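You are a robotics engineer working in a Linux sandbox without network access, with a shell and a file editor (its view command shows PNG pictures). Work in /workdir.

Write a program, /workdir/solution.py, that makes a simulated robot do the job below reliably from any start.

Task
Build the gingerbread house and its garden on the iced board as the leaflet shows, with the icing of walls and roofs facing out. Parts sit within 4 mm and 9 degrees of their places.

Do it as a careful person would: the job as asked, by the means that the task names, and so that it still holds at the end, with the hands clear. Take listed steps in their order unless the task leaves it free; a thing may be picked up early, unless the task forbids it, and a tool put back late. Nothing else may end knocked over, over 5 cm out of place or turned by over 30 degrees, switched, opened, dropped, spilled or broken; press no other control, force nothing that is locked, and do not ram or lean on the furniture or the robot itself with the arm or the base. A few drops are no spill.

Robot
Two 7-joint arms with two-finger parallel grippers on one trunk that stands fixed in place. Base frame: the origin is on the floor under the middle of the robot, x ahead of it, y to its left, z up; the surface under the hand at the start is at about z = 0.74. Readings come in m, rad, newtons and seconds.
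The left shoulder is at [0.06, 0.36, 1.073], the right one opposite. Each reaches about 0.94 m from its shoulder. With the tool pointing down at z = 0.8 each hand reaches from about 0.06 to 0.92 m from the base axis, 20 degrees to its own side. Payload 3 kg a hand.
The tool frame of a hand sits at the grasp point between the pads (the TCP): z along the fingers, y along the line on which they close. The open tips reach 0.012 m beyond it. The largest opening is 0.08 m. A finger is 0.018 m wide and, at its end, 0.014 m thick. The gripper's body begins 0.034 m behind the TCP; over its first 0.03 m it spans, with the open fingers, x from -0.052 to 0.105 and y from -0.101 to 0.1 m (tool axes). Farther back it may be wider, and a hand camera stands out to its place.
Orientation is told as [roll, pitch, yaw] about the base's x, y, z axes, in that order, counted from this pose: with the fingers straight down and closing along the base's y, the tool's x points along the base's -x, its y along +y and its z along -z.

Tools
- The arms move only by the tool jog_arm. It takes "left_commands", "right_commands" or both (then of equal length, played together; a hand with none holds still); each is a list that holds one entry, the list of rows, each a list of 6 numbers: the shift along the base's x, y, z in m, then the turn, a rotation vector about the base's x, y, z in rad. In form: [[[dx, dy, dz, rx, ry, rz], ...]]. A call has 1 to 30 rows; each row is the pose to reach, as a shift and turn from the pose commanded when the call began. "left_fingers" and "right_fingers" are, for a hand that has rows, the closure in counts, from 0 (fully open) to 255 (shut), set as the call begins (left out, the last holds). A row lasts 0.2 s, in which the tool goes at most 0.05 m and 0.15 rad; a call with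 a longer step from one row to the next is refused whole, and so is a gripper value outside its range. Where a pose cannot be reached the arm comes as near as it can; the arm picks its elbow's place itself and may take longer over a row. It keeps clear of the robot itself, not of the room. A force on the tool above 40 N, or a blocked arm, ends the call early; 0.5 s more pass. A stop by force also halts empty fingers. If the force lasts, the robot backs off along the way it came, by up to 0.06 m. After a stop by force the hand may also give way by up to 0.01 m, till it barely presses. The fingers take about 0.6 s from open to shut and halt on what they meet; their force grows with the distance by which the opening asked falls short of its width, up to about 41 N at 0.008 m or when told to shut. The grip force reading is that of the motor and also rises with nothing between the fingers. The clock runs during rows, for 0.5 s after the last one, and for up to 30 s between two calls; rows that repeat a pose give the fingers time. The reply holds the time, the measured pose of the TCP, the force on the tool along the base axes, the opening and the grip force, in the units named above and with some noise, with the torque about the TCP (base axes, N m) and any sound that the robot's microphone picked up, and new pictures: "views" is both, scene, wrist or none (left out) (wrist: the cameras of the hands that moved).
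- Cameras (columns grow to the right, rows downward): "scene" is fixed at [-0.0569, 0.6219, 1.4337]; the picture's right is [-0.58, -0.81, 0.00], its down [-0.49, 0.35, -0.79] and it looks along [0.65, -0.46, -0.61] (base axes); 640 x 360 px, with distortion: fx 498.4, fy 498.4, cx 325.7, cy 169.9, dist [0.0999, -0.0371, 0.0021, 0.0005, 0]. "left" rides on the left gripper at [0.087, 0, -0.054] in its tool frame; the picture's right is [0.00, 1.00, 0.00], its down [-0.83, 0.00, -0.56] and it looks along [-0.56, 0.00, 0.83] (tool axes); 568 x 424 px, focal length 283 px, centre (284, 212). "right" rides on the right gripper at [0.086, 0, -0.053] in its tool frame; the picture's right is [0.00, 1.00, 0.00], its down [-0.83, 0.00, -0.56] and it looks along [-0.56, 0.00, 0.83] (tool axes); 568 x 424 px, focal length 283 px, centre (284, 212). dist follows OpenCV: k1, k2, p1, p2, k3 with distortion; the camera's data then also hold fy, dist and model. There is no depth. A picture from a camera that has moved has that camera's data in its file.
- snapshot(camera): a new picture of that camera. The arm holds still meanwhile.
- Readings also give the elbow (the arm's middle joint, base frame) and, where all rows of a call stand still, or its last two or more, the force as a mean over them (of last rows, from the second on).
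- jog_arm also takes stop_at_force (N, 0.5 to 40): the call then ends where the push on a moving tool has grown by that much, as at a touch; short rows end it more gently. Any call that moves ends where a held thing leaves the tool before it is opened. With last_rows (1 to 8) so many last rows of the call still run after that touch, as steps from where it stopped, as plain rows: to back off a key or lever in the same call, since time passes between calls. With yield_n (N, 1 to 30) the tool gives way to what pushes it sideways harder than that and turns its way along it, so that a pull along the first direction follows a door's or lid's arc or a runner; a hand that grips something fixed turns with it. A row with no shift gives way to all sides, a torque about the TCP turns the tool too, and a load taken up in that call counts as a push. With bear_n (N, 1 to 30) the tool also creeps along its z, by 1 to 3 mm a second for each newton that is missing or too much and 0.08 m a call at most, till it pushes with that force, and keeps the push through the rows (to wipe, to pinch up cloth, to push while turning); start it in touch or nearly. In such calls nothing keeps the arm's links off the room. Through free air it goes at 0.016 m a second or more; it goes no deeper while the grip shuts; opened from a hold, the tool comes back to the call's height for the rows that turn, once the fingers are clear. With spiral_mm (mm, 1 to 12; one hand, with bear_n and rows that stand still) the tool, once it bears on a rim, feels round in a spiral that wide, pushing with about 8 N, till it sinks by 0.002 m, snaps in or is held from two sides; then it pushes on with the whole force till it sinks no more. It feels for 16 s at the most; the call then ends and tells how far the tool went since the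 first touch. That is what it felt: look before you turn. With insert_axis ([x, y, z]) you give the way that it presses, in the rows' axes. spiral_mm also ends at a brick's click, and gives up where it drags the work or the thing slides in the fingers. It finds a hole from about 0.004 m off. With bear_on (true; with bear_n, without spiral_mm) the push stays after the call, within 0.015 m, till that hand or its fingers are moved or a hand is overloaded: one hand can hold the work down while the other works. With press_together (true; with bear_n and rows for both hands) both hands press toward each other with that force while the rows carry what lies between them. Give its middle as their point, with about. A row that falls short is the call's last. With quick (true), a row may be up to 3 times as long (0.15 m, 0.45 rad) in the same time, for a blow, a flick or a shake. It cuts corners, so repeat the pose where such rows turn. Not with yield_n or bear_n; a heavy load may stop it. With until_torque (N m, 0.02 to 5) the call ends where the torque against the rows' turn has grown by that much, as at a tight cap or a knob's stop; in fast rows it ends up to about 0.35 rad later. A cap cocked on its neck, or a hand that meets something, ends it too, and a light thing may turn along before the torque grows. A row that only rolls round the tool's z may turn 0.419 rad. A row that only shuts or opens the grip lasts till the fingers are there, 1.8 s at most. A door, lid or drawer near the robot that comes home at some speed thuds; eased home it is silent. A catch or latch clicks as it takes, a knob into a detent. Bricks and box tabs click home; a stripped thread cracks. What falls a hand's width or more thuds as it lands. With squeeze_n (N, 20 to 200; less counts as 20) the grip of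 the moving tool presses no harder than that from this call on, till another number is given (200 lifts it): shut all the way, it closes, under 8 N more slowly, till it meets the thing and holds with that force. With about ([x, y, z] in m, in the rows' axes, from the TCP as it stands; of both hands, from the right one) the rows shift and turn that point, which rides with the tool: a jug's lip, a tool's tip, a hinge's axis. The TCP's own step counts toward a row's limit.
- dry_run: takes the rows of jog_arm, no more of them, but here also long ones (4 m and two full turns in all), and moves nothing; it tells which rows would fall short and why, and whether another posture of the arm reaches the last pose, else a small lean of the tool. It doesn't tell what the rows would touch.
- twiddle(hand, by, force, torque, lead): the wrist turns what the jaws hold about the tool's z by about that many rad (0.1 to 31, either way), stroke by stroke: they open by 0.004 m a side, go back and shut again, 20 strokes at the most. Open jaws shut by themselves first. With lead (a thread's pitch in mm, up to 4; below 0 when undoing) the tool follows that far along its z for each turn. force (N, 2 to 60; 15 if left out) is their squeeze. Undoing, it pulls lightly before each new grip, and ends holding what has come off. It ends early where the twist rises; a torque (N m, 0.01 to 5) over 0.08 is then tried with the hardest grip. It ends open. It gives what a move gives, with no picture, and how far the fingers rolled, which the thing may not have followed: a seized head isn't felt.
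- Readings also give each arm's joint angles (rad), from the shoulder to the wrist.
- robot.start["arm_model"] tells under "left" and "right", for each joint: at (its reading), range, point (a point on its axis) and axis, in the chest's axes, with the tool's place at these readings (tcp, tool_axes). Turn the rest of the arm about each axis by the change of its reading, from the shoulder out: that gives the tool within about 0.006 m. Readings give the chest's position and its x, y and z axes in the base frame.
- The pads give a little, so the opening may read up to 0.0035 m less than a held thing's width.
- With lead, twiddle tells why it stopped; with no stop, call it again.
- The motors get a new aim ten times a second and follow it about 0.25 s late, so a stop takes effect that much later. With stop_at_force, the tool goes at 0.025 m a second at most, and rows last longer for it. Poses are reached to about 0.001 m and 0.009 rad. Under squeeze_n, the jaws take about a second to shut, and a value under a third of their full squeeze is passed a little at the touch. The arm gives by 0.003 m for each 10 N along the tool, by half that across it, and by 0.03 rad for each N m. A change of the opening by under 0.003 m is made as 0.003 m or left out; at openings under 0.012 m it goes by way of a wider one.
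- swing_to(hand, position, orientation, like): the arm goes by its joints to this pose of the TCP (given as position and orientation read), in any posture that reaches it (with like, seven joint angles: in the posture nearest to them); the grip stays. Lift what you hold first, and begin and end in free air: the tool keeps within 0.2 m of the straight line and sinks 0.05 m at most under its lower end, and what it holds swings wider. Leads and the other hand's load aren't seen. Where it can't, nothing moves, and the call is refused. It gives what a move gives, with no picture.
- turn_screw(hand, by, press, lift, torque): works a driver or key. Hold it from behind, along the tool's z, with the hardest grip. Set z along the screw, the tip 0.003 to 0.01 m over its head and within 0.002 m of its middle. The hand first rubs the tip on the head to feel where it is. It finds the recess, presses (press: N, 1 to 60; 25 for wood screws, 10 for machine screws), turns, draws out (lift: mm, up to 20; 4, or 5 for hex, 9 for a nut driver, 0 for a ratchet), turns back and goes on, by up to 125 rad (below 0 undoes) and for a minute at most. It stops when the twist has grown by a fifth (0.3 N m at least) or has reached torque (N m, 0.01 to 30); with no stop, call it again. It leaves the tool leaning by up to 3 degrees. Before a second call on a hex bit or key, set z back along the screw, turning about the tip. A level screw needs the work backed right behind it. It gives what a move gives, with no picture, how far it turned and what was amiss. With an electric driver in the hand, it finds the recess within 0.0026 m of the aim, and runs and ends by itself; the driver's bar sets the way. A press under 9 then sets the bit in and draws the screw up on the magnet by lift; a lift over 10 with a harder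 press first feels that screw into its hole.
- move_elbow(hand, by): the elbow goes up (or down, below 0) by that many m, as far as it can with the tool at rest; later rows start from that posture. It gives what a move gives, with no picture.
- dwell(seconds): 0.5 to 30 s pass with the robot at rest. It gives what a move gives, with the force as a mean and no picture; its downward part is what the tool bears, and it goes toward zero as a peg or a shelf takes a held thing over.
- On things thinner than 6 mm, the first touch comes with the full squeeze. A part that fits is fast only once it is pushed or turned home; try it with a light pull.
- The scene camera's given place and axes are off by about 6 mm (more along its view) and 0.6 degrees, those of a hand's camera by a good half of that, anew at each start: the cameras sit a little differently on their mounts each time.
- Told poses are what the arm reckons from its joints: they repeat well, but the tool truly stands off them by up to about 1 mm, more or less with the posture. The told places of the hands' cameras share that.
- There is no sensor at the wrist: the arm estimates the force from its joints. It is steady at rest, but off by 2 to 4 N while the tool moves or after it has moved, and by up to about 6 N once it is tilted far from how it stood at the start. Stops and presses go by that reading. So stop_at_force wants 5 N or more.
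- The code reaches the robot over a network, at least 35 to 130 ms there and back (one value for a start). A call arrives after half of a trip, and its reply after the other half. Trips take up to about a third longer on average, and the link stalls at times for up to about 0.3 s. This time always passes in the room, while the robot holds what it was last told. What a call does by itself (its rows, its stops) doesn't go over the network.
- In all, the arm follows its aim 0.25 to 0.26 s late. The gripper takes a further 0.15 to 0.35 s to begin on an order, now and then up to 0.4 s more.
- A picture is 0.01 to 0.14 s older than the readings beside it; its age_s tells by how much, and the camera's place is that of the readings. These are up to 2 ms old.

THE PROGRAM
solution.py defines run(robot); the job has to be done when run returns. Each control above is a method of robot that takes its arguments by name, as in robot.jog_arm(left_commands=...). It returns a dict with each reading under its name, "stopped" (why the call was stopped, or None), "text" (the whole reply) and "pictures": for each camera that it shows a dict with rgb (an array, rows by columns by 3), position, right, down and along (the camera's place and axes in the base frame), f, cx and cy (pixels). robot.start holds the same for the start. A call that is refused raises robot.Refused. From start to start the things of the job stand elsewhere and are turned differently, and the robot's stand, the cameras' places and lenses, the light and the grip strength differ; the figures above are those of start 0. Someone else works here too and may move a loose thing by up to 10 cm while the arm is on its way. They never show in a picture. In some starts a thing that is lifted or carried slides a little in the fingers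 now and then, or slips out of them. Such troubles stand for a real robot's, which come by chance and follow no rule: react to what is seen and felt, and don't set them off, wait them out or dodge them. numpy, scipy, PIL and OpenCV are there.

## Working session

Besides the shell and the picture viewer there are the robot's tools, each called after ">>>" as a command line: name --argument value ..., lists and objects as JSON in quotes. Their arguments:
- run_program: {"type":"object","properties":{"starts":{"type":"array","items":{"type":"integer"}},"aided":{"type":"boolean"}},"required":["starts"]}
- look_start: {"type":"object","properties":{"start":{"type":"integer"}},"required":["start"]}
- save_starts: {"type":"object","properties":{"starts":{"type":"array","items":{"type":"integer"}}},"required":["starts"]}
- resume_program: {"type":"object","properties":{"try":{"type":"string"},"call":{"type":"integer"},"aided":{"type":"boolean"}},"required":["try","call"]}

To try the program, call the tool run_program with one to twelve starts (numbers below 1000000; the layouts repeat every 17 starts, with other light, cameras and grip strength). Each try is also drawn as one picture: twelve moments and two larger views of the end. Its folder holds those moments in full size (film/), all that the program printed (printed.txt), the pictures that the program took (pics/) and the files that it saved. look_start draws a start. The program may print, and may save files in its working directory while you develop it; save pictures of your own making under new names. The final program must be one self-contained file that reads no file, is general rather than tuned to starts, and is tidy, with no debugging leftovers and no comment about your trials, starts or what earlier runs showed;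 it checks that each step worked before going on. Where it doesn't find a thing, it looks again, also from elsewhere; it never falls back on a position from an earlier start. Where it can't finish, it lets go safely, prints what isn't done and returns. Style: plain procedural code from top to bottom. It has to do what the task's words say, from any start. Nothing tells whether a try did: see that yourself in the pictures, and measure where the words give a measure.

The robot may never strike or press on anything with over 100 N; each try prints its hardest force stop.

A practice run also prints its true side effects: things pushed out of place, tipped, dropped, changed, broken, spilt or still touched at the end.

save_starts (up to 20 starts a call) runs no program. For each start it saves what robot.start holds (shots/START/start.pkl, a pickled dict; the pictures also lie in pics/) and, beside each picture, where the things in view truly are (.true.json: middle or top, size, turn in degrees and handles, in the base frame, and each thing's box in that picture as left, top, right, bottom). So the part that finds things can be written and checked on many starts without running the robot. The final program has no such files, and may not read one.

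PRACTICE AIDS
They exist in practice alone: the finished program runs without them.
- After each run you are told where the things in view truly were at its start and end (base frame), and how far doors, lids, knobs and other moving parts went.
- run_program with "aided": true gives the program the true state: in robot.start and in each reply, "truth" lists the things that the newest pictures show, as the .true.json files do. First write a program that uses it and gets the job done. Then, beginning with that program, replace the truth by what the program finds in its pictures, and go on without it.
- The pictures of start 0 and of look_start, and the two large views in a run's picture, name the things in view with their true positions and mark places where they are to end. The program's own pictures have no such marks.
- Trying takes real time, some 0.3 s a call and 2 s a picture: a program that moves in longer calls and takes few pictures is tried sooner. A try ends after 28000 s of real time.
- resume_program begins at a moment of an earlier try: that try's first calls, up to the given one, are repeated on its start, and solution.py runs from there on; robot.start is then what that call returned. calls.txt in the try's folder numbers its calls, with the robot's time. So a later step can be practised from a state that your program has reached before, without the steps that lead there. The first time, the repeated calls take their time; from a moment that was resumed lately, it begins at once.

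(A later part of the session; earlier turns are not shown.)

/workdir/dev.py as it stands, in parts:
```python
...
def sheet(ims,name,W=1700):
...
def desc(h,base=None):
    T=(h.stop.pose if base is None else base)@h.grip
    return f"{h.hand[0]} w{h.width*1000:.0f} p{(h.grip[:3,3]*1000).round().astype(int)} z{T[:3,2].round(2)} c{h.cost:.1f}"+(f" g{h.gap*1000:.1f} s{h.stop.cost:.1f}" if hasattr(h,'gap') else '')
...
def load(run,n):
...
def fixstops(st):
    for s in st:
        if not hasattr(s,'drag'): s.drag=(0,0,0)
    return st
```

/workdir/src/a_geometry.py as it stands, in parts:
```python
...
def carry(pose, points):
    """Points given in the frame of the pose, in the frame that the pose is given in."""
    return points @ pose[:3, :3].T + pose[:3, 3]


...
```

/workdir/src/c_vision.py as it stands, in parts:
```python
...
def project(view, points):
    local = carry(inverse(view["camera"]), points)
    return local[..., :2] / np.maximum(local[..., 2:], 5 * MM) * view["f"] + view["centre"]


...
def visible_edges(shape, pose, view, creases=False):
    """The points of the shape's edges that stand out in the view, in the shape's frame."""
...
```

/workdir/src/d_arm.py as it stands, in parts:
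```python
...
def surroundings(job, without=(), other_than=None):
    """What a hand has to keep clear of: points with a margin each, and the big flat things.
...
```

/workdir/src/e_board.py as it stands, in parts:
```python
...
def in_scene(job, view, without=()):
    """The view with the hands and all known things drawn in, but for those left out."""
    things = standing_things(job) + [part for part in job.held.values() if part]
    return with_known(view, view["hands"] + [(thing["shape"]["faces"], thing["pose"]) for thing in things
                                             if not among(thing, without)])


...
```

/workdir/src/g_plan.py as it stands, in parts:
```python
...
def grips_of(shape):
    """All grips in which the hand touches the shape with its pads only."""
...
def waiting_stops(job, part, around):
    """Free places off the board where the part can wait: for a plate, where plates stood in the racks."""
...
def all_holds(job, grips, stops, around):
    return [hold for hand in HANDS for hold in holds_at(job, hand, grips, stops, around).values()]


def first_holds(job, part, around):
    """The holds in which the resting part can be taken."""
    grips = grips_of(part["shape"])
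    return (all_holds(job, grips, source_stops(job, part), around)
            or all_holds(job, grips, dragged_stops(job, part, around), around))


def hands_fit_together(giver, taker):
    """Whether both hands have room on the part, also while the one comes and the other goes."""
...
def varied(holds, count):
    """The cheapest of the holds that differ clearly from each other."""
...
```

>>> run_program --starts '[102,104,105,107,109,111,112,115,116,117]' --aided true

```text
start 102: the simulator could not run this start; take another

start 104: the program ran to its end; ended at 2945 s after 1248 calls; force stops 0; side effects: none; picture: runs/018_start104/film.png
truly, at the start (base frame, m): gingerbread side wall middle [0.68, 0.345, 0.781], turned -90.0 degrees; gingerbread side wall middle [0.68, -0.145, 0.781], turned -90.0 degrees; gingerbread door gable middle [0.755, 0.345, 0.796], turned -90.0 degrees; gingerbread window gable middle [0.755, -0.145, 0.796], turned -90.0 degrees; gingerbread roof middle [0.514, 0.424, 0.75], turned -45.0 degrees; gingerbread roof middle [0.49, -0.202, 0.75], turned -125.0 degrees; gingerbread ridge middle [0.61, 0.345, 0.763], turned -90.0 degrees; gingerbread chimney middle [0.901, 0.401, 0.76], turned -15.0 degrees; gingerbread door middle [0.54, -0.31, 0.769], turned -90.0 degrees; tall fir foot middle [0.68, 0.485, 0.788], turned -90.0 degrees; tall fir tip middle [0.755, 0.485, 0.79], turned -90.0 degrees; short fir foot middle [0.68, -0.285, 0.776], turned -90.0 degrees; short fir tip middle [0.755, -0.285, 0.777], turned -90.0 degrees; gingerbread fence middle [0.61, -0.12, 0.764], turned -90.0 degrees; gingerbread fence middle [0.61, -0.23, 0.764], turned -90.0 degrees; gumdrop middle [0.532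, 0.554, 0.752], turned -95.0 degrees
truly, at the end (base frame, m): gingerbread side wall middle [0.66, 0.134, 0.791], turned -180.0 degrees; gingerbread side wall middle [0.661, 0.069, 0.791], turned 0.0 degrees; gingerbread door gable middle [0.617, 0.102, 0.814], turned -90.0 degrees; gingerbread window gable middle [0.704, 0.102, 0.814], turned 90.0 degrees; gingerbread roof middle [0.513, 0.418, 0.75], turned -171.0 degrees; gingerbread roof middle [0.524, -0.136, 0.75], turned -1.0 degrees; gingerbread ridge middle [0.66, 0.101, 0.865], turned 0.0 degrees; gingerbread chimney middle [0.654, 0.045, 0.774], turned 0.0 degrees; gingerbread door middle [0.584, -0.155, 0.743], turned -5.0 degrees; tall fir foot middle [0.66, 0.208, 0.798], turned -91.0 degrees; tall fir tip middle [0.66, 0.207, 0.808], turned -1.0 degrees; short fir foot middle [0.755, -0.295, 0.776], turned -92.0 degrees; short fir tip middle [0.691, 0.37, 0.775], turned -90.0 degrees; gingerbread fence middle [0.61, -0.12, 0.764], turned -90.0 degrees; gingerbread fence middle [0.61, -0.23, 0.764], turned -90.0 degrees; gumdrop middle [0.562, 0.129, 0.766], turned 75.0 degrees
door: the door slipped out of the left hand
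door: no way was found to move the door
door: no way was found to move the door
door: no way was found to move the door
left roof: the left hand finds no way
left roof: the left hand finds no way
left roof: the left hand finds no way
left roof: the left hand finds no way
left roof: the left hand finds no way
left roof: the left hand finds no way
left roof: the left hand finds no way
left roof: the left hand finds no way
left roof: the left hand finds no way
left roof: the left hand finds no way
left roof: the left hand finds no way
left roof: the left hand finds no way
left roof: the left hand finds no way
short fir foot: the short fir foot is not where it was
short fir foot: the short fir foot is not seen well in the right hand
1248 calls 4653s real 880s cpu

start 105: the simulator could not run this start; take another

start 107: the simulator could not run this start; take another

start 109: the simulator could not run this start; take another

start 111: the simulator could not run this start; take another

start 112: the simulator could not run this start; take another

start 115: the simulator could not run this start; take another

start 116: the simulator could not run this start; take another

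start 117: the simulator could not run this start; take another
```

```bash
cd /workdir; ls runs | tail -12; for d in runs/018*; do echo $d $(ls $d | wc -l) $(du -sh $d | cut -f1); tail -1 $d/log.txt 2>/dev/null| cut -c1-150; done; free -g; df -h /workdir | tail -1; nproc
```

```text
017_start77
017_start94
018_start102
018_start104
018_start105
018_start107
018_start109
018_start111
018_start112
018_start115
018_start116
018_start117
runs/018_start102 5 11M
[34 48s]   CALIB 0.83 1s [620.4  50.4 762.4][-0.1 -0.1  0.2] [('[ 0.1 -0.4 -0.7][ 0.2  0.2 -0.2]', array([-0.3,  0.5,  0.3]), array([ 0.3, -0. , -0.2]
runs/018_start104 179 178M
[1248 2945s] END right fence [  80.  -126.7  -10.1][ 0.  -0.   0.2]
runs/018_start105 5 10M
[36 57s]   CALIB 0.87 1s [720.4   0.3 763.1][-0.  -0.   0.1] [('[-3.6 -1.9 -2.8][-0.4  0.2  0. ]', array([-0.3, -0.3,  0.2]), array([ 0.4,  0.1, -0.1]
runs/018_start107 5 12M
[68 110s]     search roof s0.53 [ 451.1 -241.6  744.6][-65.6  82.7 -76.2]
runs/018_start109 5 11M
[71 117s]     search ridge s0.29 [ 848.8 -141.3  756.5][13.4 13.4 89.6]
runs/018_start111 6 14M
[70 122s]   CALIB 0.74 4s [719.6 199.2 761.9][-0.  0. -0.] [('[-0.   1.1  1.9][ 0.1 -0.4  0.1]', array([0.2, 0. , 0.2]), array([-0.5, -0.3, -0.2])), (
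runs/018_start112 6 15M
[68 95s] STEP left wall
runs/018_start115 5 11M
[35 53s]   CALIB 0.86 1s [669.8  99.3 760.9][ 0.  -0.1  0. ] [('[1.4 0.5 8.9][0.1 0.1 0.1]', array([-0.4,  0.4, -0. ]), array([ 0.3, -0. , -0.5])), ('
runs/018_start116 5 11M
[68 108s]     search door s0.51 [ 489.9 -258.3  742.8][  0.6   2.  -89.6]
runs/018_start117 5 9.8M
[35 56s]   CALIB 0.81 1s [719.5  99.8 760.9][-0.  -0.1 -0.2] [('[0.9 1.6 4.4][-0.4 -0.4  0. ]', array([ 0.1,  0.1, -0.2]), array([ 0.8,  0.3, -0.5])),
               total        used        free      shared  buff/cache   available
Mem:               3           0           3           0           0           3
Swap:              0           0           0
/dev/vda        252G  2.9G   79G   4% /
2
```

```bash
cd /workdir && cat lg.sh; grep -n "STEP\|TROUBLE\|PLAN\|PLACED\|PUSH\|NEAR\|TABLE\|REVIEW" runs/018_start104/log.txt | cut -d: -f2- | cut -c1-190 | awk '!/STEP/' | head -120
```

```text
#!/bin/bash
# lg.sh run from to
awk -v a=${2:-0} -v b=${3:-99999} '{n=substr($1,2)+0; if(n>=a&&n<=b)print}' runs/$1/log.txt | sed -E 's/\[ +/[/g; s/ +\]/]/g; s/  +/ /g; s/stopped in row ([0-9]+) \([a-z]+ hand\): the force on the tool/r\1/; s/-0\. /0 /g; s/ yaw(-?[0-9]+)\.0/ y\1/' | cut -c1-${4:-170}
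[70 106s]   TABLE 88s missing ['door'] 1
[70 106s]   TABLE 1s missing ['door'] 1
[100 181s]   NEAR [ 0.54 -0.31  0.77] 2s missing [] 0
[100 181s] PLAN side wall 9s l w6 p[-16   0  66] z[-0.   -0.5  -0.87] c0.3 g8.0 s0.0 > l w6 p[-16   0  66] z[-0.5   0.   -0.87] c0.4 g8.0 s0.0 GOAL
[127 244s]   PLACED side wall s0.95 n647 stay/1 [ 0.2 -0.1  0. ][ 0.  -0.  -0.2] TRUE[-1.   0.8  0.5] yaw180.0 tilt0
[127 244s] PLAN side wall 8s r w6 p[-34   0  61] z[-0.   -0.26 -0.97] c0.5 g8.0 s0.0 > r w6 p[-34   0  61] z[ 0.26 -0.   -0.97] c0.6 g8.0 s0.0 GOAL
[155 299s]   PLACED side wall s0.97 n667 stay/1 [ 0.5  0.8 -0. ][ 0.  -0.  -0.1] TRUE[-0.2  0.9  0.5] yaw0.0 tilt0
[155 299s] PLAN window gable 6s r w6 p[ 2  0 84] z[-0.   -0.5  -0.87] c0.2 g8.0 s0.0 > r w6 p[ 2  0 84] z[ 0.    0.5  -0.87] c0.4 g8.0 s0.0 GOAL
[185 366s]   PLACED window gable s0.91 n552 stay/1 [0.8 0.1 0. ][ 0.  -0.   0.3] TRUE[-0.8  0.5  1. ] yaw90.0 tilt0
[185 366s] PLAN door gable 8s l w6 p[ 0  0 83] z[ 0.  0. -1.] c0.0 g8.0 s0.0 > l w6 p[ 0  0 83] z[-0. -0. -1.] c0.0 g8.0 s0.0 GOAL
[213 435s]   PLACED door gable s0.48 n442 stay/9 [-0.1 -0.  -0. ][ 0.  -0.   0.1] TRUE[-0.9  1.3  1. ] yaw-90.0 tilt0
[213 435s] PLAN door 4s l w6 p[-6  0 38] z[ 0.07 -0.87 -0.49] c2.6 g5.7 s1.1 > l w6 p[-6  0 38] z[ 0.71  0.5  -0.5 ] c3.3 g5.0 s0.0 GOAL
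[236 501s] TROUBLE the door slipped out of the left hand s0.81 n95
[266 571s]   NEAR [ 0.52 -0.2   0.76] 2s missing [] 0
[266 571s] PLAN door 3s None
[266 571s] PUSH door 4s ('right', 0, '[ 577.4 -164.9  755.8][  33.8 -174.5   19.1]', array([ -0., -40.,   0.]))
[303 675s]   NEAR [ 0.58 -0.25  0.76] 2s missing [] 0
[303 675s] PLAN door 3s None
[303 675s] PUSH door 4s ('right', 0, '[ 576.8 -286.6  754. ][  -3.1 -172.9   -3.3]', array([ 0., 40.,  0.]))
[343 791s]   NEAR [ 0.58 -0.2   0.76] 2s missing [] 0
[343 791s] PLAN door 3s None
[343 791s] PUSH door 5s ('right', 0, '[ 581.9 -257.8  757.8][  60.2 -164.4   31.4]', array([ 0., 65.,  0.]))
[383 906s]   NEAR [ 0.58 -0.14  0.76] 2s missing [] 0
[383 906s] PLAN door 4s None
[383 906s] PUSH door 34s None
[413 999s]   NEAR [ 0.59 -0.16  0.76] 1s missing [] 0
[413 999s] TROUBLE no way was found to move the door s0.70 n418
[413 999s] PLAN door 4s None
[413 999s] PUSH door 35s None
[443 1093s]   NEAR [ 0.59 -0.16  0.76] 1s missing [] 0
[443 1093s] TROUBLE no way was found to move the door s0.72 n380
[443 1093s] PLAN door 4s None
[443 1093s] PUSH door 34s None
[473 1185s]   NEAR [ 0.59 -0.16  0.76] 1s missing [] 0
[473 1185s] TROUBLE no way was found to move the door s0.69 n381
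[473 1185s] PLAN roof 3s l w22 p[  0 -18  29] z[-0.35  0.36 -0.87] c1.0 g7.2 s0.0 > l w22 p[  0 -18  29] z[-0.   -0.26 -0.97] c1.0 g8.0 s0.0 GOAL
[501 1236s]   PLACED roof s0.83 n421 stay/2 [-0.1  0.3  0.3][-0.3  0.  -0.3] TRUE[-0.9  5.   4.9] yaw-90.0 tilt45
[501 1236s] PLAN roof 2s l w22 p[  0 -16  31] z[-0. -0. -1.] c0.5 g8.0 s0.0 > l w22 p[  0 -16  31] z[ 0.    0.71 -0.71] c0.8 g8.0 s0.0 GOAL
[533 1297s]   PLACED roof s0.81 n442 stay/2 [ 0.4 -0.2  0.4][-0.2 -0.1 -0.4] TRUE[-0.6 -4.2  4.8] yaw-90.0 tilt45
[533 1297s] PLAN ridge 9s l w6 p[18  0 36] z[-0. -0. -1.] c0.9 g8.0 s0.0 > l w6 p[18  0 36] z[-0. -0. -1.] c1.2 g3.9 s0.0 GOAL
[567 1371s]   PLACED ridge s0.84 n290 MOVED from 0.62/2 [ 0.2 -0.5 -1. ][ 0.  -0.   0.2] TRUE[-1.4  1.   1.3] yaw0.0 tilt0
[567 1371s] PLAN chimney 2s None
[567 1371s] PUSH chimney 32s ('left', 0, '[883.4 368.4 759. ][ 94.7 118.    1.2]', array([20.  , 34.64,  0.  ]))
[593 1461s]   NEAR [0.92 0.44 0.76] 1s missing [] 0
[593 1461s] PLAN chimney 1s None
[593 1461s] PLAN tall fir tip 10s l w6 p[ 0  0 72] z[-0. -0. -1.] c0.0 g8.0 s0.0 > l w6 p[ 0  0 72] z[ 0.  0. -1.] c0.0 g8.0 s0.0 GOAL
[618 1520s]   PLACED tall fir tip s0.77 n398 stay/2 [-0.  -0.5  0. ][-0.   0.  -0.1] TRUE[-0.8 -0.2  0.5] yaw-90.0 tilt0
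[618 1520s] PLAN chimney 0s l w23 p[-1  0 30] z[ 0.49 -0.09 -0.87] c0.5 g8.0 s0.0 > l w23 p[-1  0 30] z[-0.   -0.5  -0.87] c0.8 g3.9 s0.0 GOAL
[644 1568s]   PLACED chimney s0.77 n164 stay/2 [ 0.7 -0.2  0.4][ 0.  -0.  -0.7] TRUE[-0.9  1.  -0.1] yaw-89.0 tilt0
[644 1568s] PLAN tall fir foot 5s l w6 p[ 0  0 74] z[ 0.  0. -1.] c0.3 g8.0 s0.0 > l w6 p[ 0  0 74] z[-0. -0. -1.] c0.3 g8.0 s0.0 GOAL
[671 1619s]   PLACED tall fir foot s0.68 n458 stay/5 [-0.  -0.4  0.1][ 0.  -0.  -0.1] TRUE[-0.8  1.1  1. ] yaw-90.0 tilt0
[671 1619s] PLAN short fir foot 4s r w6 p[11  0 33] z[-0.01  0.5  -0.87] c0.3 g7.9 s0.0 > r w6 p[11  0 33] z[ 0.    0.5  -0.87] c0.5 g8.0 s0.0 GOAL
[700 1677s]   PLACED short fir foot s0.78 n421 stay/2 [ 0.6  0.  -0. ][ 0. -0. -0.] TRUE[-0.2  0.7  0. ] yaw-90.0 tilt0
[700 1677s] PLAN tall fir tip 5s l w37 p[ 0  0 64] z[-0. -0. -1.] c1.2 g8.0 s0.0 > l w37 p[ 0  0 64] z[-0. -0. -1.] c1.2 g8.0 s0.0 GOAL
[730 1746s]   PLACED tall fir tip s0.62 n369 stay/5 [-0.4 -1.7  0.1][ 0.  -0.  -0.5] TRUE[-0.4  1.7  0.5] yaw-1.0 tilt0
[730 1746s] PLAN short fir tip 3s r w32 p[ 0  0 49] z[ 0. -0. -1.] c1.4 g8.0 s0.0 > r w32 p[ 0  0 49] z[-0. -0. -1.] c1.4 g7.1 s0.0 GOAL
[757 1801s]   REVIEW roof [ 1.9  1.8 -1. ][ 5.6 -0.6  0.5] s0.56
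[757 1801s]   PLACED short fir tip s0.59 n233 stay/5 [ 0.4  0.  -0. ][ 0. -0. -0.] TRUE[-1.4  0.7  0.5] yaw0.0 tilt0
[757 1801s] PLAN roof 1s l w22 p[  0 -17  27] z[ 0.01 -0.42 -0.91] c1.0 g5.7 s0.0 > l w22 p[  0 -17  27] z[-0.   -0.5  -0.87] c1.1 g8.0 s0.0 GOAL
[775 1850s] TROUBLE the left hand finds no way s0.68 n208
[775 1850s] PLAN roof 0s l w22 p[  0 -21  28] z[ 0.    0.97 -0.26] c0.0 > l w22 p[  0 -21  28] z[-0.   -0.5  -0.87] c2.2 g8.0 s0.0 GOAL
[775 1850s] TROUBLE the left hand finds no way s0.68 n208
[775 1850s] PLAN roof 0s l w22 p[  0 -21  28] z[ 0.    0.97 -0.26] c0.0 > l w22 p[  0 -21  28] z[-0.   -0.5  -0.87] c3.2 g8.0 s0.0 GOAL
[775 1850s] TROUBLE the left hand finds no way s0.68 n208
[775 1850s] PLAN roof 0s l w22 p[  0 -21  28] z[ 0.    0.97 -0.26] c0.0 > l w22 p[  0 -21  28] z[-0.   -0.5  -0.87] c4.2 g8.0 s0.0 GOAL
[775 1850s] TROUBLE the left hand finds no way s0.68 n208
[775 1850s] PLAN roof 0s l w22 p[  0 -21  28] z[ 0.    0.97 -0.26] c0.0 > l w22 p[  0 -21  28] z[-0.   -0.5  -0.87] c5.2 g8.0 s0.0 GOAL
[775 1850s] TROUBLE the left hand finds no way s0.68 n208
[775 1850s] PLAN roof 2s l w22 p[  0 -21  28] z[ 0.    0.97 -0.26] c0.0 > l w22 p[  0 -21  28] z[ 0.09 -0.24 -0.97] c0.3 g8.0 s0.0 REST
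[793 1912s]   PLACED roof s0.88 n613 stay/2 [-0.5  0.3 -0. ][ 0.  -0.  -0.4] TRUE[-1.5 -0.2  0.5] yaw111.0 tilt0
[793 1912s] PLAN roof 1s l w22 p[ -2 -17  34] z[-0.2   0.16 -0.97] c0.9 g7.7 s0.0 > l w22 p[ -2 -17  34] z[-0.13 -0.52 -0.84] c1.0 g8.0 s0.0 GOAL
[808 1955s] TROUBLE the left hand finds no way s0.98 n269
[808 1955s] PLAN roof 0s l w22 p[ -2 -18  34] z[-0.13  0.97  0.22] c0.0 > l w22 p[ -2 -18  34] z[-0.13 -0.52 -0.84] c1.2 g8.0 s0.0 GOAL
[808 1955s] TROUBLE the left hand finds no way s0.98 n269
[808 1955s] PLAN roof 0s l w22 p[ -2 -18  34] z[-0.13  0.97  0.22] c0.0 > l w22 p[ -2 -18  34] z[-0.13 -0.52 -0.84] c2.2 g8.0 s0.0 GOAL
[808 1955s] TROUBLE the left hand finds no way s0.98 n269
[808 1955s] PLAN roof 0s l w22 p[ -2 -18  34] z[-0.13  0.97  0.22] c0.0 > l w22 p[ -2 -18  34] z[-0.13 -0.52 -0.84] c3.2 g8.0 s0.0 GOAL
[808 1955s] TROUBLE the left hand finds no way s0.98 n269
[808 1955s] PLAN roof 0s l w22 p[ -2 -18  34] z[-0.13  0.97  0.22] c0.0 > l w22 p[ -2 -18  34] z[-0.13 -0.52 -0.84] c4.2 g8.0 s0.0 GOAL
[808 1955s] TROUBLE the left hand finds no way s0.98 n269
[808 1955s] PLAN roof 0s l w22 p[ -2 -18  34] z[-0.13  0.97  0.22] c0.0 > l w22 p[ -2 -18  34] z[-0.13 -0.52 -0.84] c5.2 g8.0 s0.0 GOAL
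[808 1955s] TROUBLE the left hand finds no way s0.98 n269
[808 1955s] PLAN roof 3s l w22 p[ -2 -18  34] z[-0.13  0.97  0.22] c0.0 > l w22 p[ -2 -18  34] z[-0.26 -0.03 -0.97] c0.0 g8.0 s0.0 REST
[826 2020s]   PLACED roof s0.84 n569 MOVED from 0.64/2 [-0.7 -1.2 -0. ][ 0. -0.  0.] TRUE[-0.5  0.1  0.5] yaw156.0 tilt0
[826 2020s] PLAN roof 2s l w22 p[  0 -17  35] z[-0.24  0.11 -0.97] c0.9 g7.7 s0.0 > l w22 p[  0 -17  35] z[-0.   -0.5  -0.87] c1.0 g8.0 s0.0 GOAL
[848 2070s] TROUBLE the left hand finds no way s0.98 n298
[848 2070s] PLAN roof 0s l w22 p[  0 -18  35] z[0.   0.97 0.26] c0.0 > l w22 p[  0 -18  35] z[-0.   -0.5  -0.87] c1.2 g8.0 s0.0 GOAL
[848 2070s] TROUBLE the left hand finds no way s0.98 n298
[848 2070s] PLAN roof 0s l w22 p[  0 -18  35] z[0.   0.97 0.26] c0.0 > l w22 p[  0 -18  35] z[-0.26 -0.04 -0.97] c0.0 g8.0 s0.0 GOAL
[867 2126s]   PLACED roof s0.83 n607 stay/2 [ 0.2  1.1 -0. ][ 0.  -0.  -0.1] TRUE[-1.1  0.7  0.5] yaw-171.0 tilt0
[867 2126s] PLAN red gumdrop 6s l w17 p[ 0  0 21] z[-0.63 -0.32 -0.71] c1.0 g7.3 s0.0 > l w17 p[ 0  0 21] z[ 0.67  0.22 -0.71] c2.5 g4.3 s0.5 GOAL
[897 2184s]   PLACED red gumdrop s0.84 n154 MOVED from 0.37/2 [ 0.3 -0.2 -5. ][ 0. -0.  0.] TRUE[-1.1 -0.3  0.3] yaw75.0 tilt0
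[897 2184s] PLAN red gumdrop 7s l w17 p[ 0  0 21] z[ 0.71 -0.05 -0.71] c1.1 g7.3 s0.0 > l w17 p[ 0  0 21] z[ 0.57  0.41 -0.71] c2.5 g1.6 s0.2 GOAL
[925 2242s]   REVIEW short fir foot lost s0.04
[925 2242s]   REVIEW short fir tip lost s0.16
[925 2242s]   PLACED red gumdrop s0.66 n127 MOVED from 0.53/5 [-0.   0.5 -2.5][ 0. -0.  0.] TRUE[-0.7 59.   0.3] yaw75.0 tilt0
[966 2323s]   NEAR [0.62 0.1  0.76] 8s missing ['short fir foot'] 1
[999 2411s]   NEAR [ 0.66 -0.03  0.79] 5s missing [] 0
[999 2411s] PLAN short fir tip 1s l w32 p[ 0 -2 48] z[-0.07  0.2  -0.98] c1.4 g8.0 s0.0 > l w32 p[ 0 -2 48] z[-0.5  -0.01 -0.87] c1.5 g8.0 s0.0 GOAL
[1040 2501s]   PLACED short fir tip s0.37 n367 MOVED from 0.26/9 [0.8 2.3 0.5][ 5.6  1.8 -0.1] TRUE[ 6.1  0.4 -1.2] yaw-90.0 tilt23
[1040 2501s] PLAN short fir foot 2s r w6 p[-11   0  49] z[-0.    0.93 -0.38] c1.1 g8.0 s0.0 > r w6 p[-11   0  49] z[ 0.    0.5  -0.87] c1.3 g8.0 s0.0 GOAL
[1052 2539s] TROUBLE the short fir foot is not where it was s0.51 n200
[1088 2621s]   NEAR [ 0.66 -0.03  0.78] 4s missing [] 0
[1088 2621s] PLAN short fir foot 2s r w6 p[ 5  0 52] z[-0.   0.8 -0.6] c0.9 g8.0 s0.0 > r w6 p[ 5  0 52] z[ 0.    0.26 -0.97] c1.3 g3.6 s0.0 GOAL
[1122 2695s] TROUBLE the short fir foot is not seen well in the right hand s0.14 n307
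[1122 2695s] PLAN short fir foot 6s r w6 p[19 -1 60] z[ 0.16 -0.   -0.99] c0.0 > r w6 p[19 -1 60] z[-0.   -0.16 -0.99] c0.0 g8.0 s0.0 REST
[1139 2728s]   REVIEW yellow gumdrop lost s0.00
[1139 2728s]   PLACED short fir foot s0.77 n371 MOVED from 0.52/2 [0.  1.4 0. ][-0.   0.  -1.1] TRUE[-0.5  1.   0. ] yaw-92.0 tilt1
[1179 2806s]   REVIEW roof lost s0.01
[1179 2806s]   NEAR [0.62 0.1  0.76] 6s missing ['yellow gumdrop'] 0
[1215 2881s]   TABLE 1s missing [] 0
[1215 2881s] PLAN roof 1s l w22 p[  2 -16  35] z[-0.  0. -1.] c0.9 g6.3 s0.0 > l w22 p[  2 -16  35] z[-0. -0. -1.] c0.9 g8.0 s0.0 GOAL
[1248 2945s]   PLACED roof s0.84 n601 stay/2 [ 0.4 -0.2 -0. ][ 0.  -0.   0.2] TRUE[-0.1 -0.2  0.5] yaw-1.0 tilt0
```

View /workdir/runs/018_start104/film.png

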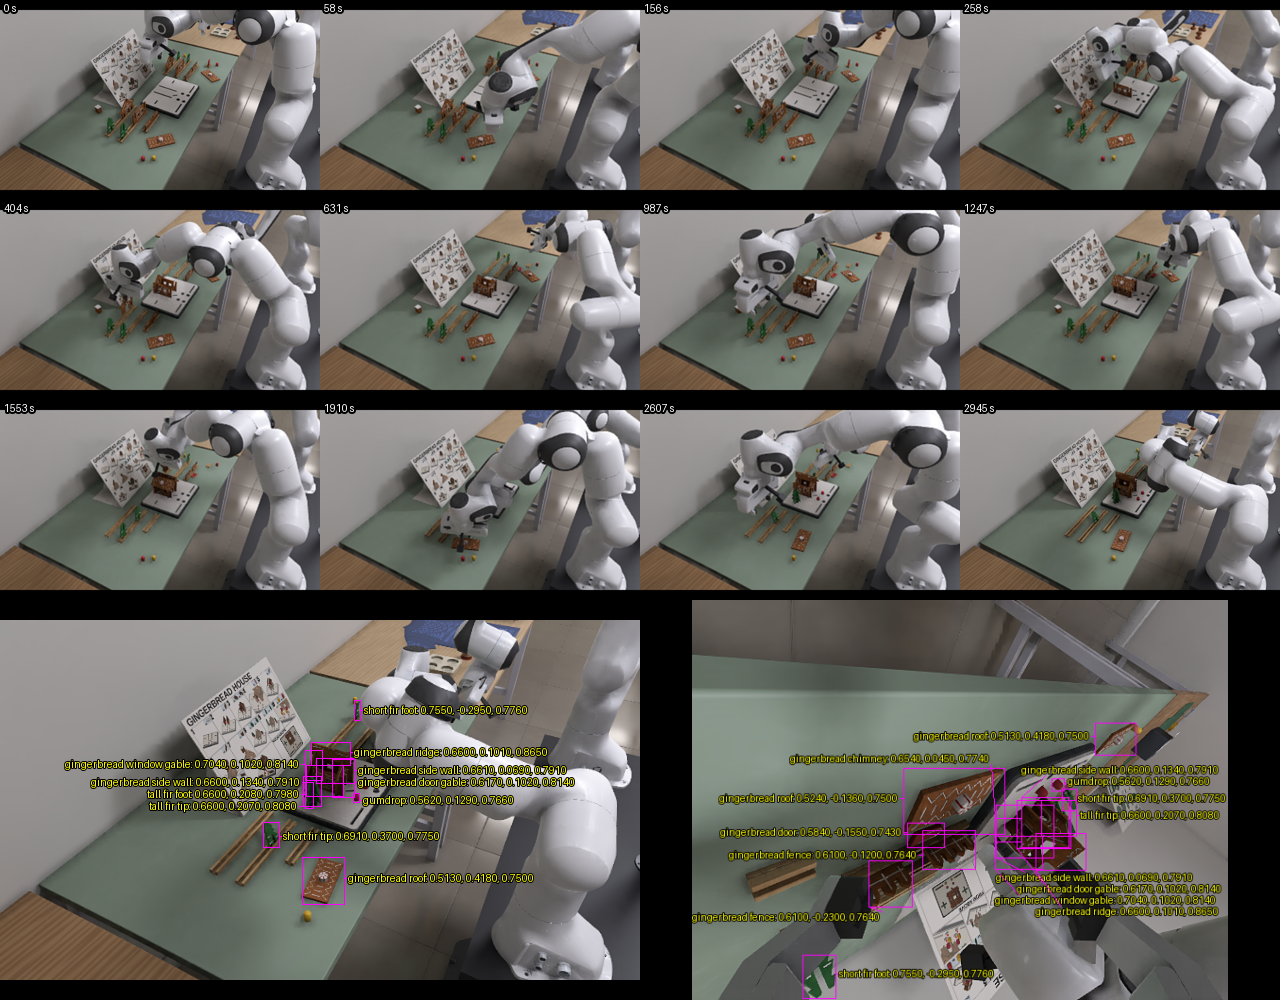

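```bash
cd /workdir && export OMP_NUM_THREADS=1 OPENBLAS_NUM_THREADS=1 && ./lg.sh 018_start104 897 1000 200 | grep -v "search"; cat > v1.py <<'E'
# v1.py run name[,name..] [k] : dumps' views with all parts overlaid
from dev import *
import sys
run=sys.argv[1];k=float(sys.argv[3]) if len(sys.argv)>3 else 1;ims=[]
for n in sys.argv[2].split(','):
    job,vs,d=load(run,n)
    for v in vs[:int(sys.argv[4]) if len(sys.argv)>4 else 9]:
        items=[p for p in job.parts if p['pose'] is not None and p['pose'][2,3]>0]
        im=cv2.resize(np.clip(v['image'],0,255).astype(np.uint8),None,fx=k,fy=k,interpolation=cv2.INTER_CUBIC)
        for p in items:
            w=in_scene(job,v,[p]);e=visible_edges(p['shape'],p['pose'],w,False)
            if len(e['rows']):
                for q in project(v,carry(p['pose'],e['rows'][::2,:3])): cv2.circle(im,tuple(np.round((q+0.5)*k-0.5).astype(int)),0,(0,255,255),-1)
        ims.append(im[::-1,::-1])
sheet(ims,'a',1720)
E
python v1.py 018_start104 0757_placed,0897_placed,0925_placed 1
```

```text
[897 2184s] PLACED red gumdrop s0.84 n154 MOVED from 0.37/2 [0.3 -0.2 -5.][0. 0 0.] TRUE[-1.1 -0.3 0.3] y75 tilt0
[897 2184s] STEP right red gumdrop
[897 2184s] PLAN red gumdrop 7s l w17 p[0 0 21] z[0.71 -0.05 -0.71] c1.1 g7.3 s0.0 > l w17 p[0 0 21] z[0.57 0.41 -0.71] c2.5 g1.6 s0.2 GOAL
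[904 2208s] watch [800.2 -70.1 870.8][106.3 -89.4 -95.]
[905 2209s] grip s0.95 c1.0 n104 stay/1 [-0.3 0 0.][0. 0. -0.] TRUE[69.6 470.5 14.3] y75 tilt0
[909 2217s] opening 0.0152 F [-0.6, 0.0, -0.3]
[914 2227s] held s0.72 n115 MOVED from 0.38/5 ch [-0.6 -0.5 0.5][-4.2 5.6 -0.1] goal [-1.4 -0.6 26.3][-4.1 5.7 -0.] TRUE[-0.2 59.5 -28.2] y75 tilt0
[918 2232s] held s0.66 n120 stay/5 ch [-0.1 0. -0.][0 0. 0.] goal [-0.4 -0.3 9.1][-0.1 0.1 -0.] TRUE[-0.3 59.8 -11.3] y75 tilt0
[921 2236s] held s0.66 n102 MOVED from 0.43/5 ch [-0.3 0.1 -2.8][0.4 -0.5 0.3] goal [-0.8 -0.1 -2.][0.3 -0.3 0.] TRUE[0.1 59.7 -0.2] y75 tilt0
[925 2242s] REVIEW short fir foot lost s0.04
[925 2242s] REVIEW short fir tip lost s0.16
[925 2242s] PLACED red gumdrop s0.66 n127 MOVED from 0.53/5 [0 0.5 -2.5][0. 0 0.] TRUE[-0.7 59. 0.3] y75 tilt0
[925 2242s] STEP short fir foot
[966 2323s] NEAR [0.62 0.1 0.76] 8s missing ['short fir foot'] 1
[999 2411s] NEAR [0.66 -0.03 0.79] 5s missing [] 0
[999 2411s] PLAN short fir tip 1s l w32 p[0 -2 48] z[-0.07 0.2 -0.98] c1.4 g8.0 s0.0 > l w32 p[0 -2 48] z[-0.5 -0.01 -0.87] c1.5 g8.0 s0.0 GOAL
```

View /workdir/pics/a.png

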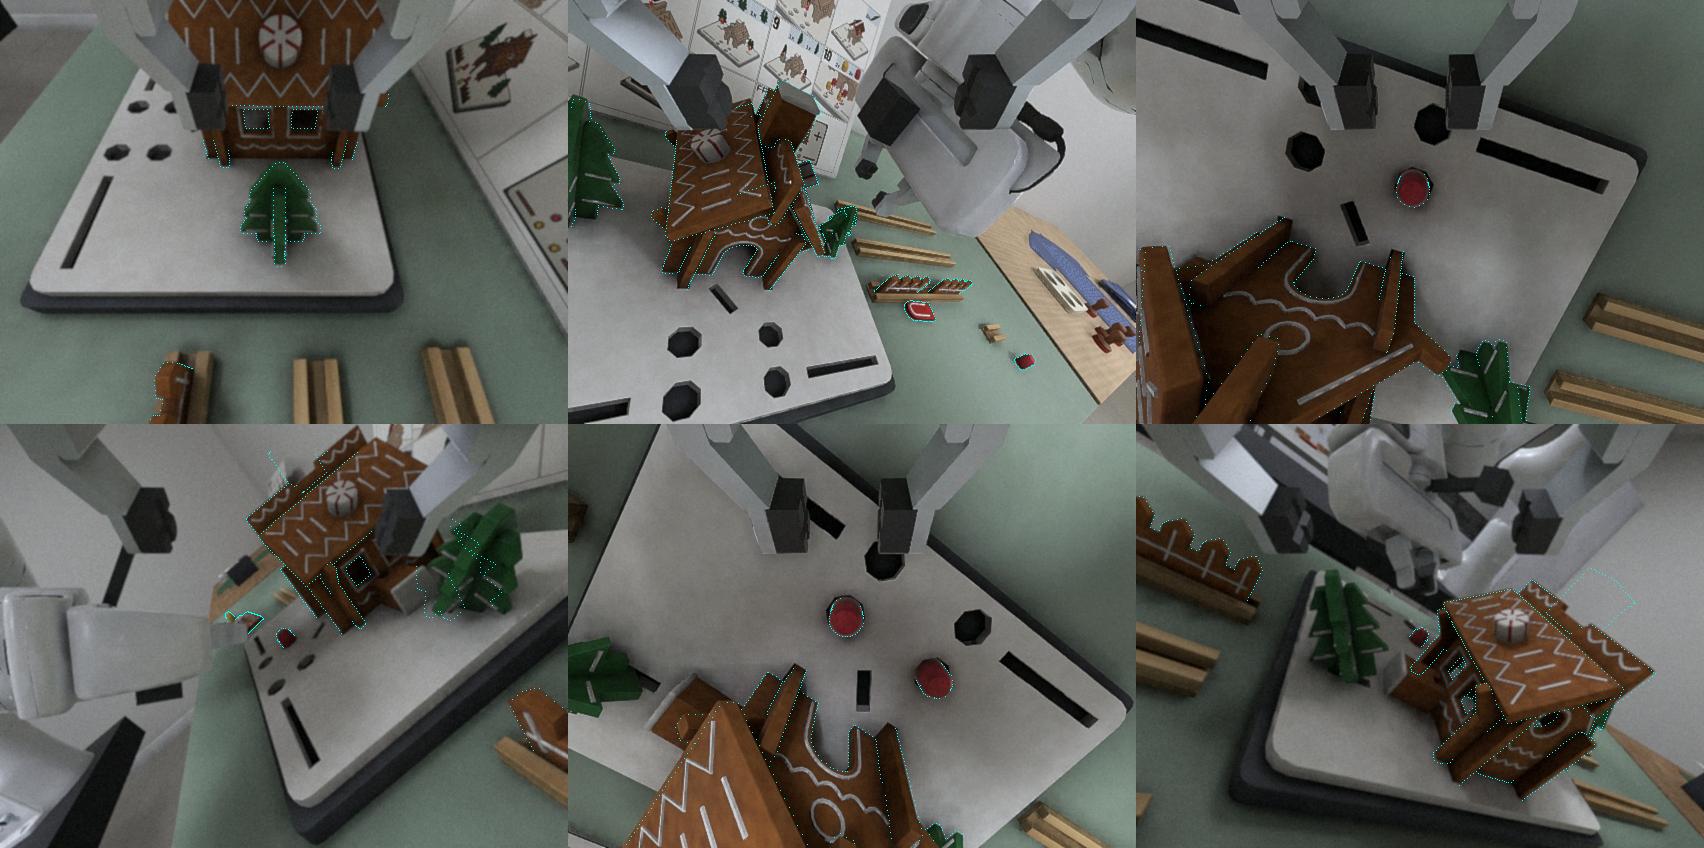

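```bash
cd /workdir && export OMP_NUM_THREADS=1 OPENBLAS_NUM_THREADS=1 && cat > t34.py <<'E'
from dev import *
import sys
for n in sys.argv[2].split(','):
    job,vs,d=load(sys.argv[1],f'{int(n):04d}_plan');part=job.parts[d['part']];stops=fixstops(d['stops'])
    around=surroundings(job,[part]);grips=grips_of(part['shape'])
    print(n,part['pose'][:3,3],'up',part['pose'][:3,2],'n',part['pose'][:3,1],len(grips))
    S=first_holds(job,part,around);E=all_holds(job,grips,stops,around);print(len(S),len(E),len(waiting_stops(job,part,around)))
    for h in varied(S,8): print('  S',desc(h),h.grip[:3,2].round(2))
    for h in varied(E,8): print('  E',desc(h),h.grip[:3,2].round(2))
    print(sum(hands_fit_together(a,b) for a in varied(S,40) for b in varied(E,60) if a.hand!=b.hand))
E
python t34.py 018_start104 303,343
```

```text
303 [ 0.581 -0.264  0.742] up [-0.171  0.985  0.   ] n [-0.  0. -1.] 1364
8 12 30
  S r w50 p[ 0 -8 25] z[-0.  0. -1.] c3.0 g0.9 s0.0 [ 0.  1. -0.]
  S r w50 p[ 0 -8 25] z[-0.  0. -1.] c3.0 g0.9 s0.0 [ 0.  1. -0.]
  S l w50 p[  3 -10  25] z[ 0.25  0.04 -0.97] c3.0 g0.9 s0.0 [ 0.26  0.97 -0.  ]
  S l w50 p[  3 -10  25] z[ 0.25  0.04 -0.97] c3.0 g0.9 s0.0 [ 0.26  0.97 -0.  ]
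  S l w50 p[ -3 -12  25] z[ 0.7   0.12 -0.71] c3.4 g0.9 s0.0 [ 0.71  0.71 -0.  ]
  E l w6 p[-6  0 38] z[ 0.71  0.5  -0.5 ] c2.0 g5.0 s0.0 [ 0.87  0.   -0.5 ]
  E l w6 p[-10   0  43] z[ 0.41  0.29 -0.87] c2.2 g1.0 s0.0 [ 0.5   0.   -0.87]
  E l w6 p[ 6  0 38] z[ 0.71  0.5  -0.5 ] c3.0 g5.0 s1.0 [-0.87  0.   -0.5 ]
  E l w6 p[10  0 43] z[ 0.41  0.29 -0.87] c3.2 g1.0 s1.0 [-0.5   0.   -0.87]
0
343 [ 0.581 -0.233  0.742] up [0.034 0.999 0.   ] n [ 0.  0. -1.] 1364
3 12 30
  S l w50 p[  3 -10  25] z[ 0.26 -0.01 -0.97] c3.0 g0.9 s0.0 [ 0.26  0.97 -0.  ]
  S l w50 p[  3 -10  25] z[ 0.26 -0.01 -0.97] c3.0 g0.9 s0.0 [ 0.26  0.97 -0.  ]
  E l w6 p[-6  0 38] z[ 0.71  0.5  -0.5 ] c2.0 g5.0 s0.0 [ 0.87  0.   -0.5 ]
  E l w6 p[-10   0  43] z[ 0.41  0.29 -0.87] c2.2 g1.0 s0.0 [ 0.5   0.   -0.87]
  E l w6 p[ 6  0 38] z[ 0.71  0.5  -0.5 ] c3.0 g5.0 s1.0 [-0.87  0.   -0.5 ]
  E l w6 p[10  0 43] z[ 0.41  0.29 -0.87] c3.2 g1.0 s1.0 [-0.5   0.   -0.87]
0
```

```bash
cd /workdir && cat src/c_vision.py | sed -n 1,135p; sed -n 1,60p src/e_board.py
```

```text
# ---------------------------------------------------------------------------------------------------
# Pictures
# ---------------------------------------------------------------------------------------------------

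COLOURS = ["", "any", "white", "brown", "green", "red", "yellow"]


def project(view, points):
    local = carry(inverse(view["camera"]), points)
    return local[..., :2] / np.maximum(local[..., 2:], 5 * MM) * view["f"] + view["centre"]


def sample(image, pixels):
    """The image at these pixels, an array with two leading axes."""
    return cv2.remap(image, np.ascontiguousarray(pixels, np.float32), None, cv2.INTER_LINEAR,
                     borderMode=cv2.BORDER_REPLICATE)


def step_up(values, low, high):
    return np.clip((values - low) / (high - low), 0, 1)


def colour_maps(image):
    """For each colour of the kit, how much each pixel of a white-balanced picture looks like it (0 to 1)."""
    smooth = cv2.GaussianBlur(image, (0, 0), 0.7)
    red, green, blue = [np.log(smooth[..., k] + 4) for k in range(3)]
    warm, yellow = red - green, green - blue
    maps = dict(
        white=step_up(-np.hypot(warm, yellow), -0.17, -0.09) * step_up(smooth[..., 1], 45, 75),
        brown=step_up(warm - 0.25 * yellow, 0.17, 0.27) * step_up(yellow - 0.5 * warm, -0.1, 0.0)
        * step_up(-yellow + 1.5 * warm, -0.35, -0.2),
        green=step_up(-warm + 0.3 * yellow, 0.28, 0.45),
        red=step_up(warm, 0.35, 0.55) * step_up(0.5 * warm - yellow, 0.0, 0.15),
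        yellow=step_up(yellow - 1.5 * warm, 0.15, 0.35) * step_up(yellow, 0.45, 0.6) * step_up(warm, -0.1, 0.05))
    return {name: values.astype(np.float32) for name, values in maps.items()}


def make_view(picture, balance=(1, 1, 1)):
    """A picture, white-balanced, with its colour maps and with its camera at the told place."""
    image = picture["rgb"]
    centre = np.array([picture["cx"], picture["cy"]])
    if "dist" in picture:
        lens = np.array([[picture["f"], 0, centre[0]], [0, picture["fy"], centre[1]], [0, 0, 1]])
        image = cv2.undistort(image, lens, np.array(picture["dist"], float))
    image = image.astype(np.float32) * np.array(balance, np.float32)
    axes = Rotation.from_matrix(np.c_[picture["right"], picture["down"], picture["along"]]).as_matrix()
    told = frame(axes, picture["position"])
    return dict(picture=picture, image=image, maps=colour_maps(image), size=np.array(image.shape[1::-1]),
                told=told, camera=told, f=picture["f"], centre=centre)


def cut_at_lens(ring):
    """The piece of a polygon, given in a camera's frame, that lies ahead of the camera."""
    ahead = ring[:, 2] - 5 * MM
    kept = []
    for i in range(len(ring)):
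        if ahead[i - 1] * ahead[i] < 0:
            kept.append(ring[i - 1] + (ring[i] - ring[i - 1]) * ahead[i - 1] / (ahead[i - 1] - ahead[i]))
        if ahead[i] >= 0:
            kept.append(ring[i])
    return np.array(kept).reshape(-1, 3)


def with_known(view, things):
    """The view with a drawing of what is known to be in it: for each pixel, the depth and the colour."""
    depth = np.full(view["size"][::-1], 9, np.float32)
    known = np.zeros(depth.shape, np.uint8)
    for faces, pose in things:
        to_camera = inverse(view["camera"]) @ pose
        eye = inverse(to_camera)[:3, 3]
        for rings, normal, colour in faces:
            offset = normal @ (rings[0][0] - eye)
            if offset > -1e-5:
                continue
            rings = [carry(to_camera, ring) for ring in rings]
            rings = [ring if ring[:, 2].min() > 5 * MM else cut_at_lens(ring) for ring in rings]
            if not len(rings[0]):
                continue
            rings = [ring[:, :2] / ring[:, 2:] * view["f"] + view["centre"] for ring in rings if len(ring)]
            low = np.maximum(rings[0].min(0), 0).astype(int)
            high = np.minimum(rings[0].max(0) + 2, view["size"]).astype(int)
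            if (high <= low).any():
                continue
            mask = np.zeros((high - low)[::-1], np.uint8)
            cv2.fillPoly(mask, [np.rint((ring - low) * 8).astype(np.int32) for ring in rings], 1, shift=3)
            facing = to_camera[:3, :3] @ normal / offset
            us, vs = [(np.arange(low[k], high[k]) - view["centre"][k]) / view["f"] for k in (0, 1)]
            here = 1 / np.maximum(facing[0] * us + facing[1] * vs[:, None] + facing[2], 0.1)
            patch = np.s_[low[1]:high[1], low[0]:high[0]]
            nearer = (mask > 0) & (here < depth[patch])
            depth[patch][nearer], known[patch][nearer] = here[nearer], COLOURS.index(colour)
    return dict(view, depth=cv2.erode(depth, np.ones((3, 3), np.uint8)), known=known, gains={})


def pixel_index(view, points):
    """Row and column of each point's pixel, and whether it is in the picture with nothing known before it."""
    local = (points - view["camera"][:3, 3].astype(points.dtype)) @ view["camera"][:3, :3].astype(points.dtype)
    scale = view["f"] / np.maximum(local[..., 2], 5 * MM)
    columns, rows = [(local[..., k] * scale + float(view["centre"][k] + 0.5)).astype(np.int32) for k in (0, 1)]
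    inside = (columns > 2) & (columns < view["size"][0] - 3) & (rows > 2) & (rows < view["size"][1] - 3)
    index = rows * inside, columns * inside
    return index, inside & (local[..., 2] > 0.02) & (local[..., 2] < view["depth"][index] + 4 * MM)


def explained(view, colour):
    """The pixels where a known thing accounts for this colour."""
    mask = np.isin(view["known"], [COLOURS.index(colour), COLOURS.index("any")])
    return cv2.dilate(mask.astype(np.uint8), np.ones((5, 5), np.uint8))


def visible_edges(shape, pose, view, creases=False):
    """The points of the shape's edges that stand out in the view, in the shape's frame."""
    eye = view["camera"][:3, 3]
    edges = shape["edges"]
    to_eye = carry(inverse(pose), eye) - edges[:, :3]
    facing = [np.sum(unit(to_eye) * edges[:, k:k + 3], 1) for k in (6, 9)]
    outline = (facing[0] > 0) != (facing[1] > 0)
    sharp = (np.minimum(*facing) > 0.12) & (np.sum(edges[:, 6:9] * edges[:, 9:12], 1) < 0.75)
    points = carry(pose, edges[:, :3])
    wanted = edges[:, 2] > -1e-6 if shape is BOARD else outline | (sharp & creases)
    keep = np.flatnonzero(wanted & pixel_index(view, points)[1])
    edges, outline, points, colours = edges[keep], outline[keep], points[keep], shape["edge_colours"][keep]
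    if shape is BOARD:
        return dict(rows=edges, outline=outline | True, colours=colours, telling=outline | True)
    outward = unit(np.cross(edges[:, 3:6], to_eye[keep]))
    outward *= np.sign(np.sum(outward * (edges[:, 6:9] + edges[:, 9:12]), 1) + 1e-9)[:, None]
    outward = outward @ pose[:3, :3].T
    beyond = points + 1.5 * outward * np.linalg.norm(to_eye[keep], axis=1, keepdims=True) / view["f"]
    clear = ~hides(shape, pose, eye, points + 0.3 * MM * outward * outline[:, None], 0.8 * MM)
    outline &= ~hides(shape, pose, eye, eye + 3 * (beyond - eye))
    clear &= outline | creases
    behind = np.array(COLOURS)[view["known"][pixel_index(view, beyond)[0]]]
    return dict(rows=edges[clear], outline=outline[clear], colours=colours[clear],
                telling=(outline & (behind != colours))[clear])

# ---------------------------------------------------------------------------------------------------
# Looking: where to hold a camera, where the board is, and how the cameras sit on the hands
# ---------------------------------------------------------------------------------------------------

def resting_parts(job):
    return [part for part in job.parts if part["pose"] is not None and not among(part, job.held.values())]


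def standing_things(job):
    return job.fixtures + resting_parts(job)


def hand_faces(job, hand):
    boxes = hand_boxes(job.reading[hand + "_opening"]) + np.array([[-1], [1]]) * (1.5 * MM, 0, 1.5 * MM)
    return [face for box in boxes for face in box_faces(box)], tool_pose(job, hand)


def take_view(job, hand):
    """A new picture from the hand's camera, once the arm is at rest."""
    jog(job, hand, job.aim[hand][None], views="wrist")
    view = make_view(job.reading["pictures"][hand], job.balance[hand])
    return dict(view, hand=hand, hands=[hand_faces(job, each) for each in HANDS],
                camera=shifted(view["told"], job.offset[hand]) @ job.mount[hand],
                told_tool=shifted(tool_pose(job, hand), -job.bias[hand]))


def in_scene(job, view, without=()):
    """The view with the hands and all known things drawn in, but for those left out."""
    things = standing_things(job) + [part for part in job.held.values() if part]
    return with_known(view, view["hands"] + [(thing["shape"]["faces"], thing["pose"]) for thing in things
                                             if not among(thing, without)])


def cameras_around(target, distances):
    """Camera poses that look at the target, with the heading, dip, roll and distance of each."""
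    grid = np.meshgrid(np.arange(-180, 180, 15) * DEG, np.array([20, 30, 42, 55, 70, 85]) * DEG,
                       np.array([0, -40, 40, -90, 90, 180]) * DEG, distances)
    heading, dip, roll, distance = [values.ravel() for values in grid]
    cameras = np.tile(np.eye(4), (len(roll), 1, 1))
    cameras[:, :3, :3] = Rotation.from_euler("ZYZ", np.c_[heading, dip + 90 * DEG, roll + 90 * DEG]).as_matrix()
    cameras[:, :3, 3] = target - cameras[:, :3, 2] * distance[:, None]
    return SimpleNamespace(poses=cameras, along=cameras[:, :3, 2], heading=heading, dip=dip, roll=roll, distance=distance)


def hidden_share(job, camera, points, things):
    view = dict(camera=camera, f=200.0, centre=np.array([80.0, 80.0]), size=np.array([160, 160]))
    return 1 - pixel_index(with_known(view, things), points)[1].mean()


def aim_camera(job, hand, cameras, cost, points=None, blockers=(), keep_off=()):
    """Takes the hand to the least costly of the camera poses that it can reach, and that shows the points."""
    tools = cameras.poses @ inverse(job.lens[hand] @ job.mount[hand])
    joints, strain = solve_joints(job.arms[hand], tools)
    effort = np.abs(joints - joint_angles(job, hand)).max(1)
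    cost = cost + 0.5 * strain + 0.12 * effort + 0.6 * np.maximum(tools[:, 2, 2] + 0.75, 0)
    cost += 0.5 * setbacks_at(job, hand, tools, 0.1)
    around = surroundings(job, other_than=hand)
    boxes = np.concatenate([hand_boxes(0)[:6], hand_boxes(FULL_OPENING)])
    balls = link_balls(job.arms[hand], joints)
    choices = []
```

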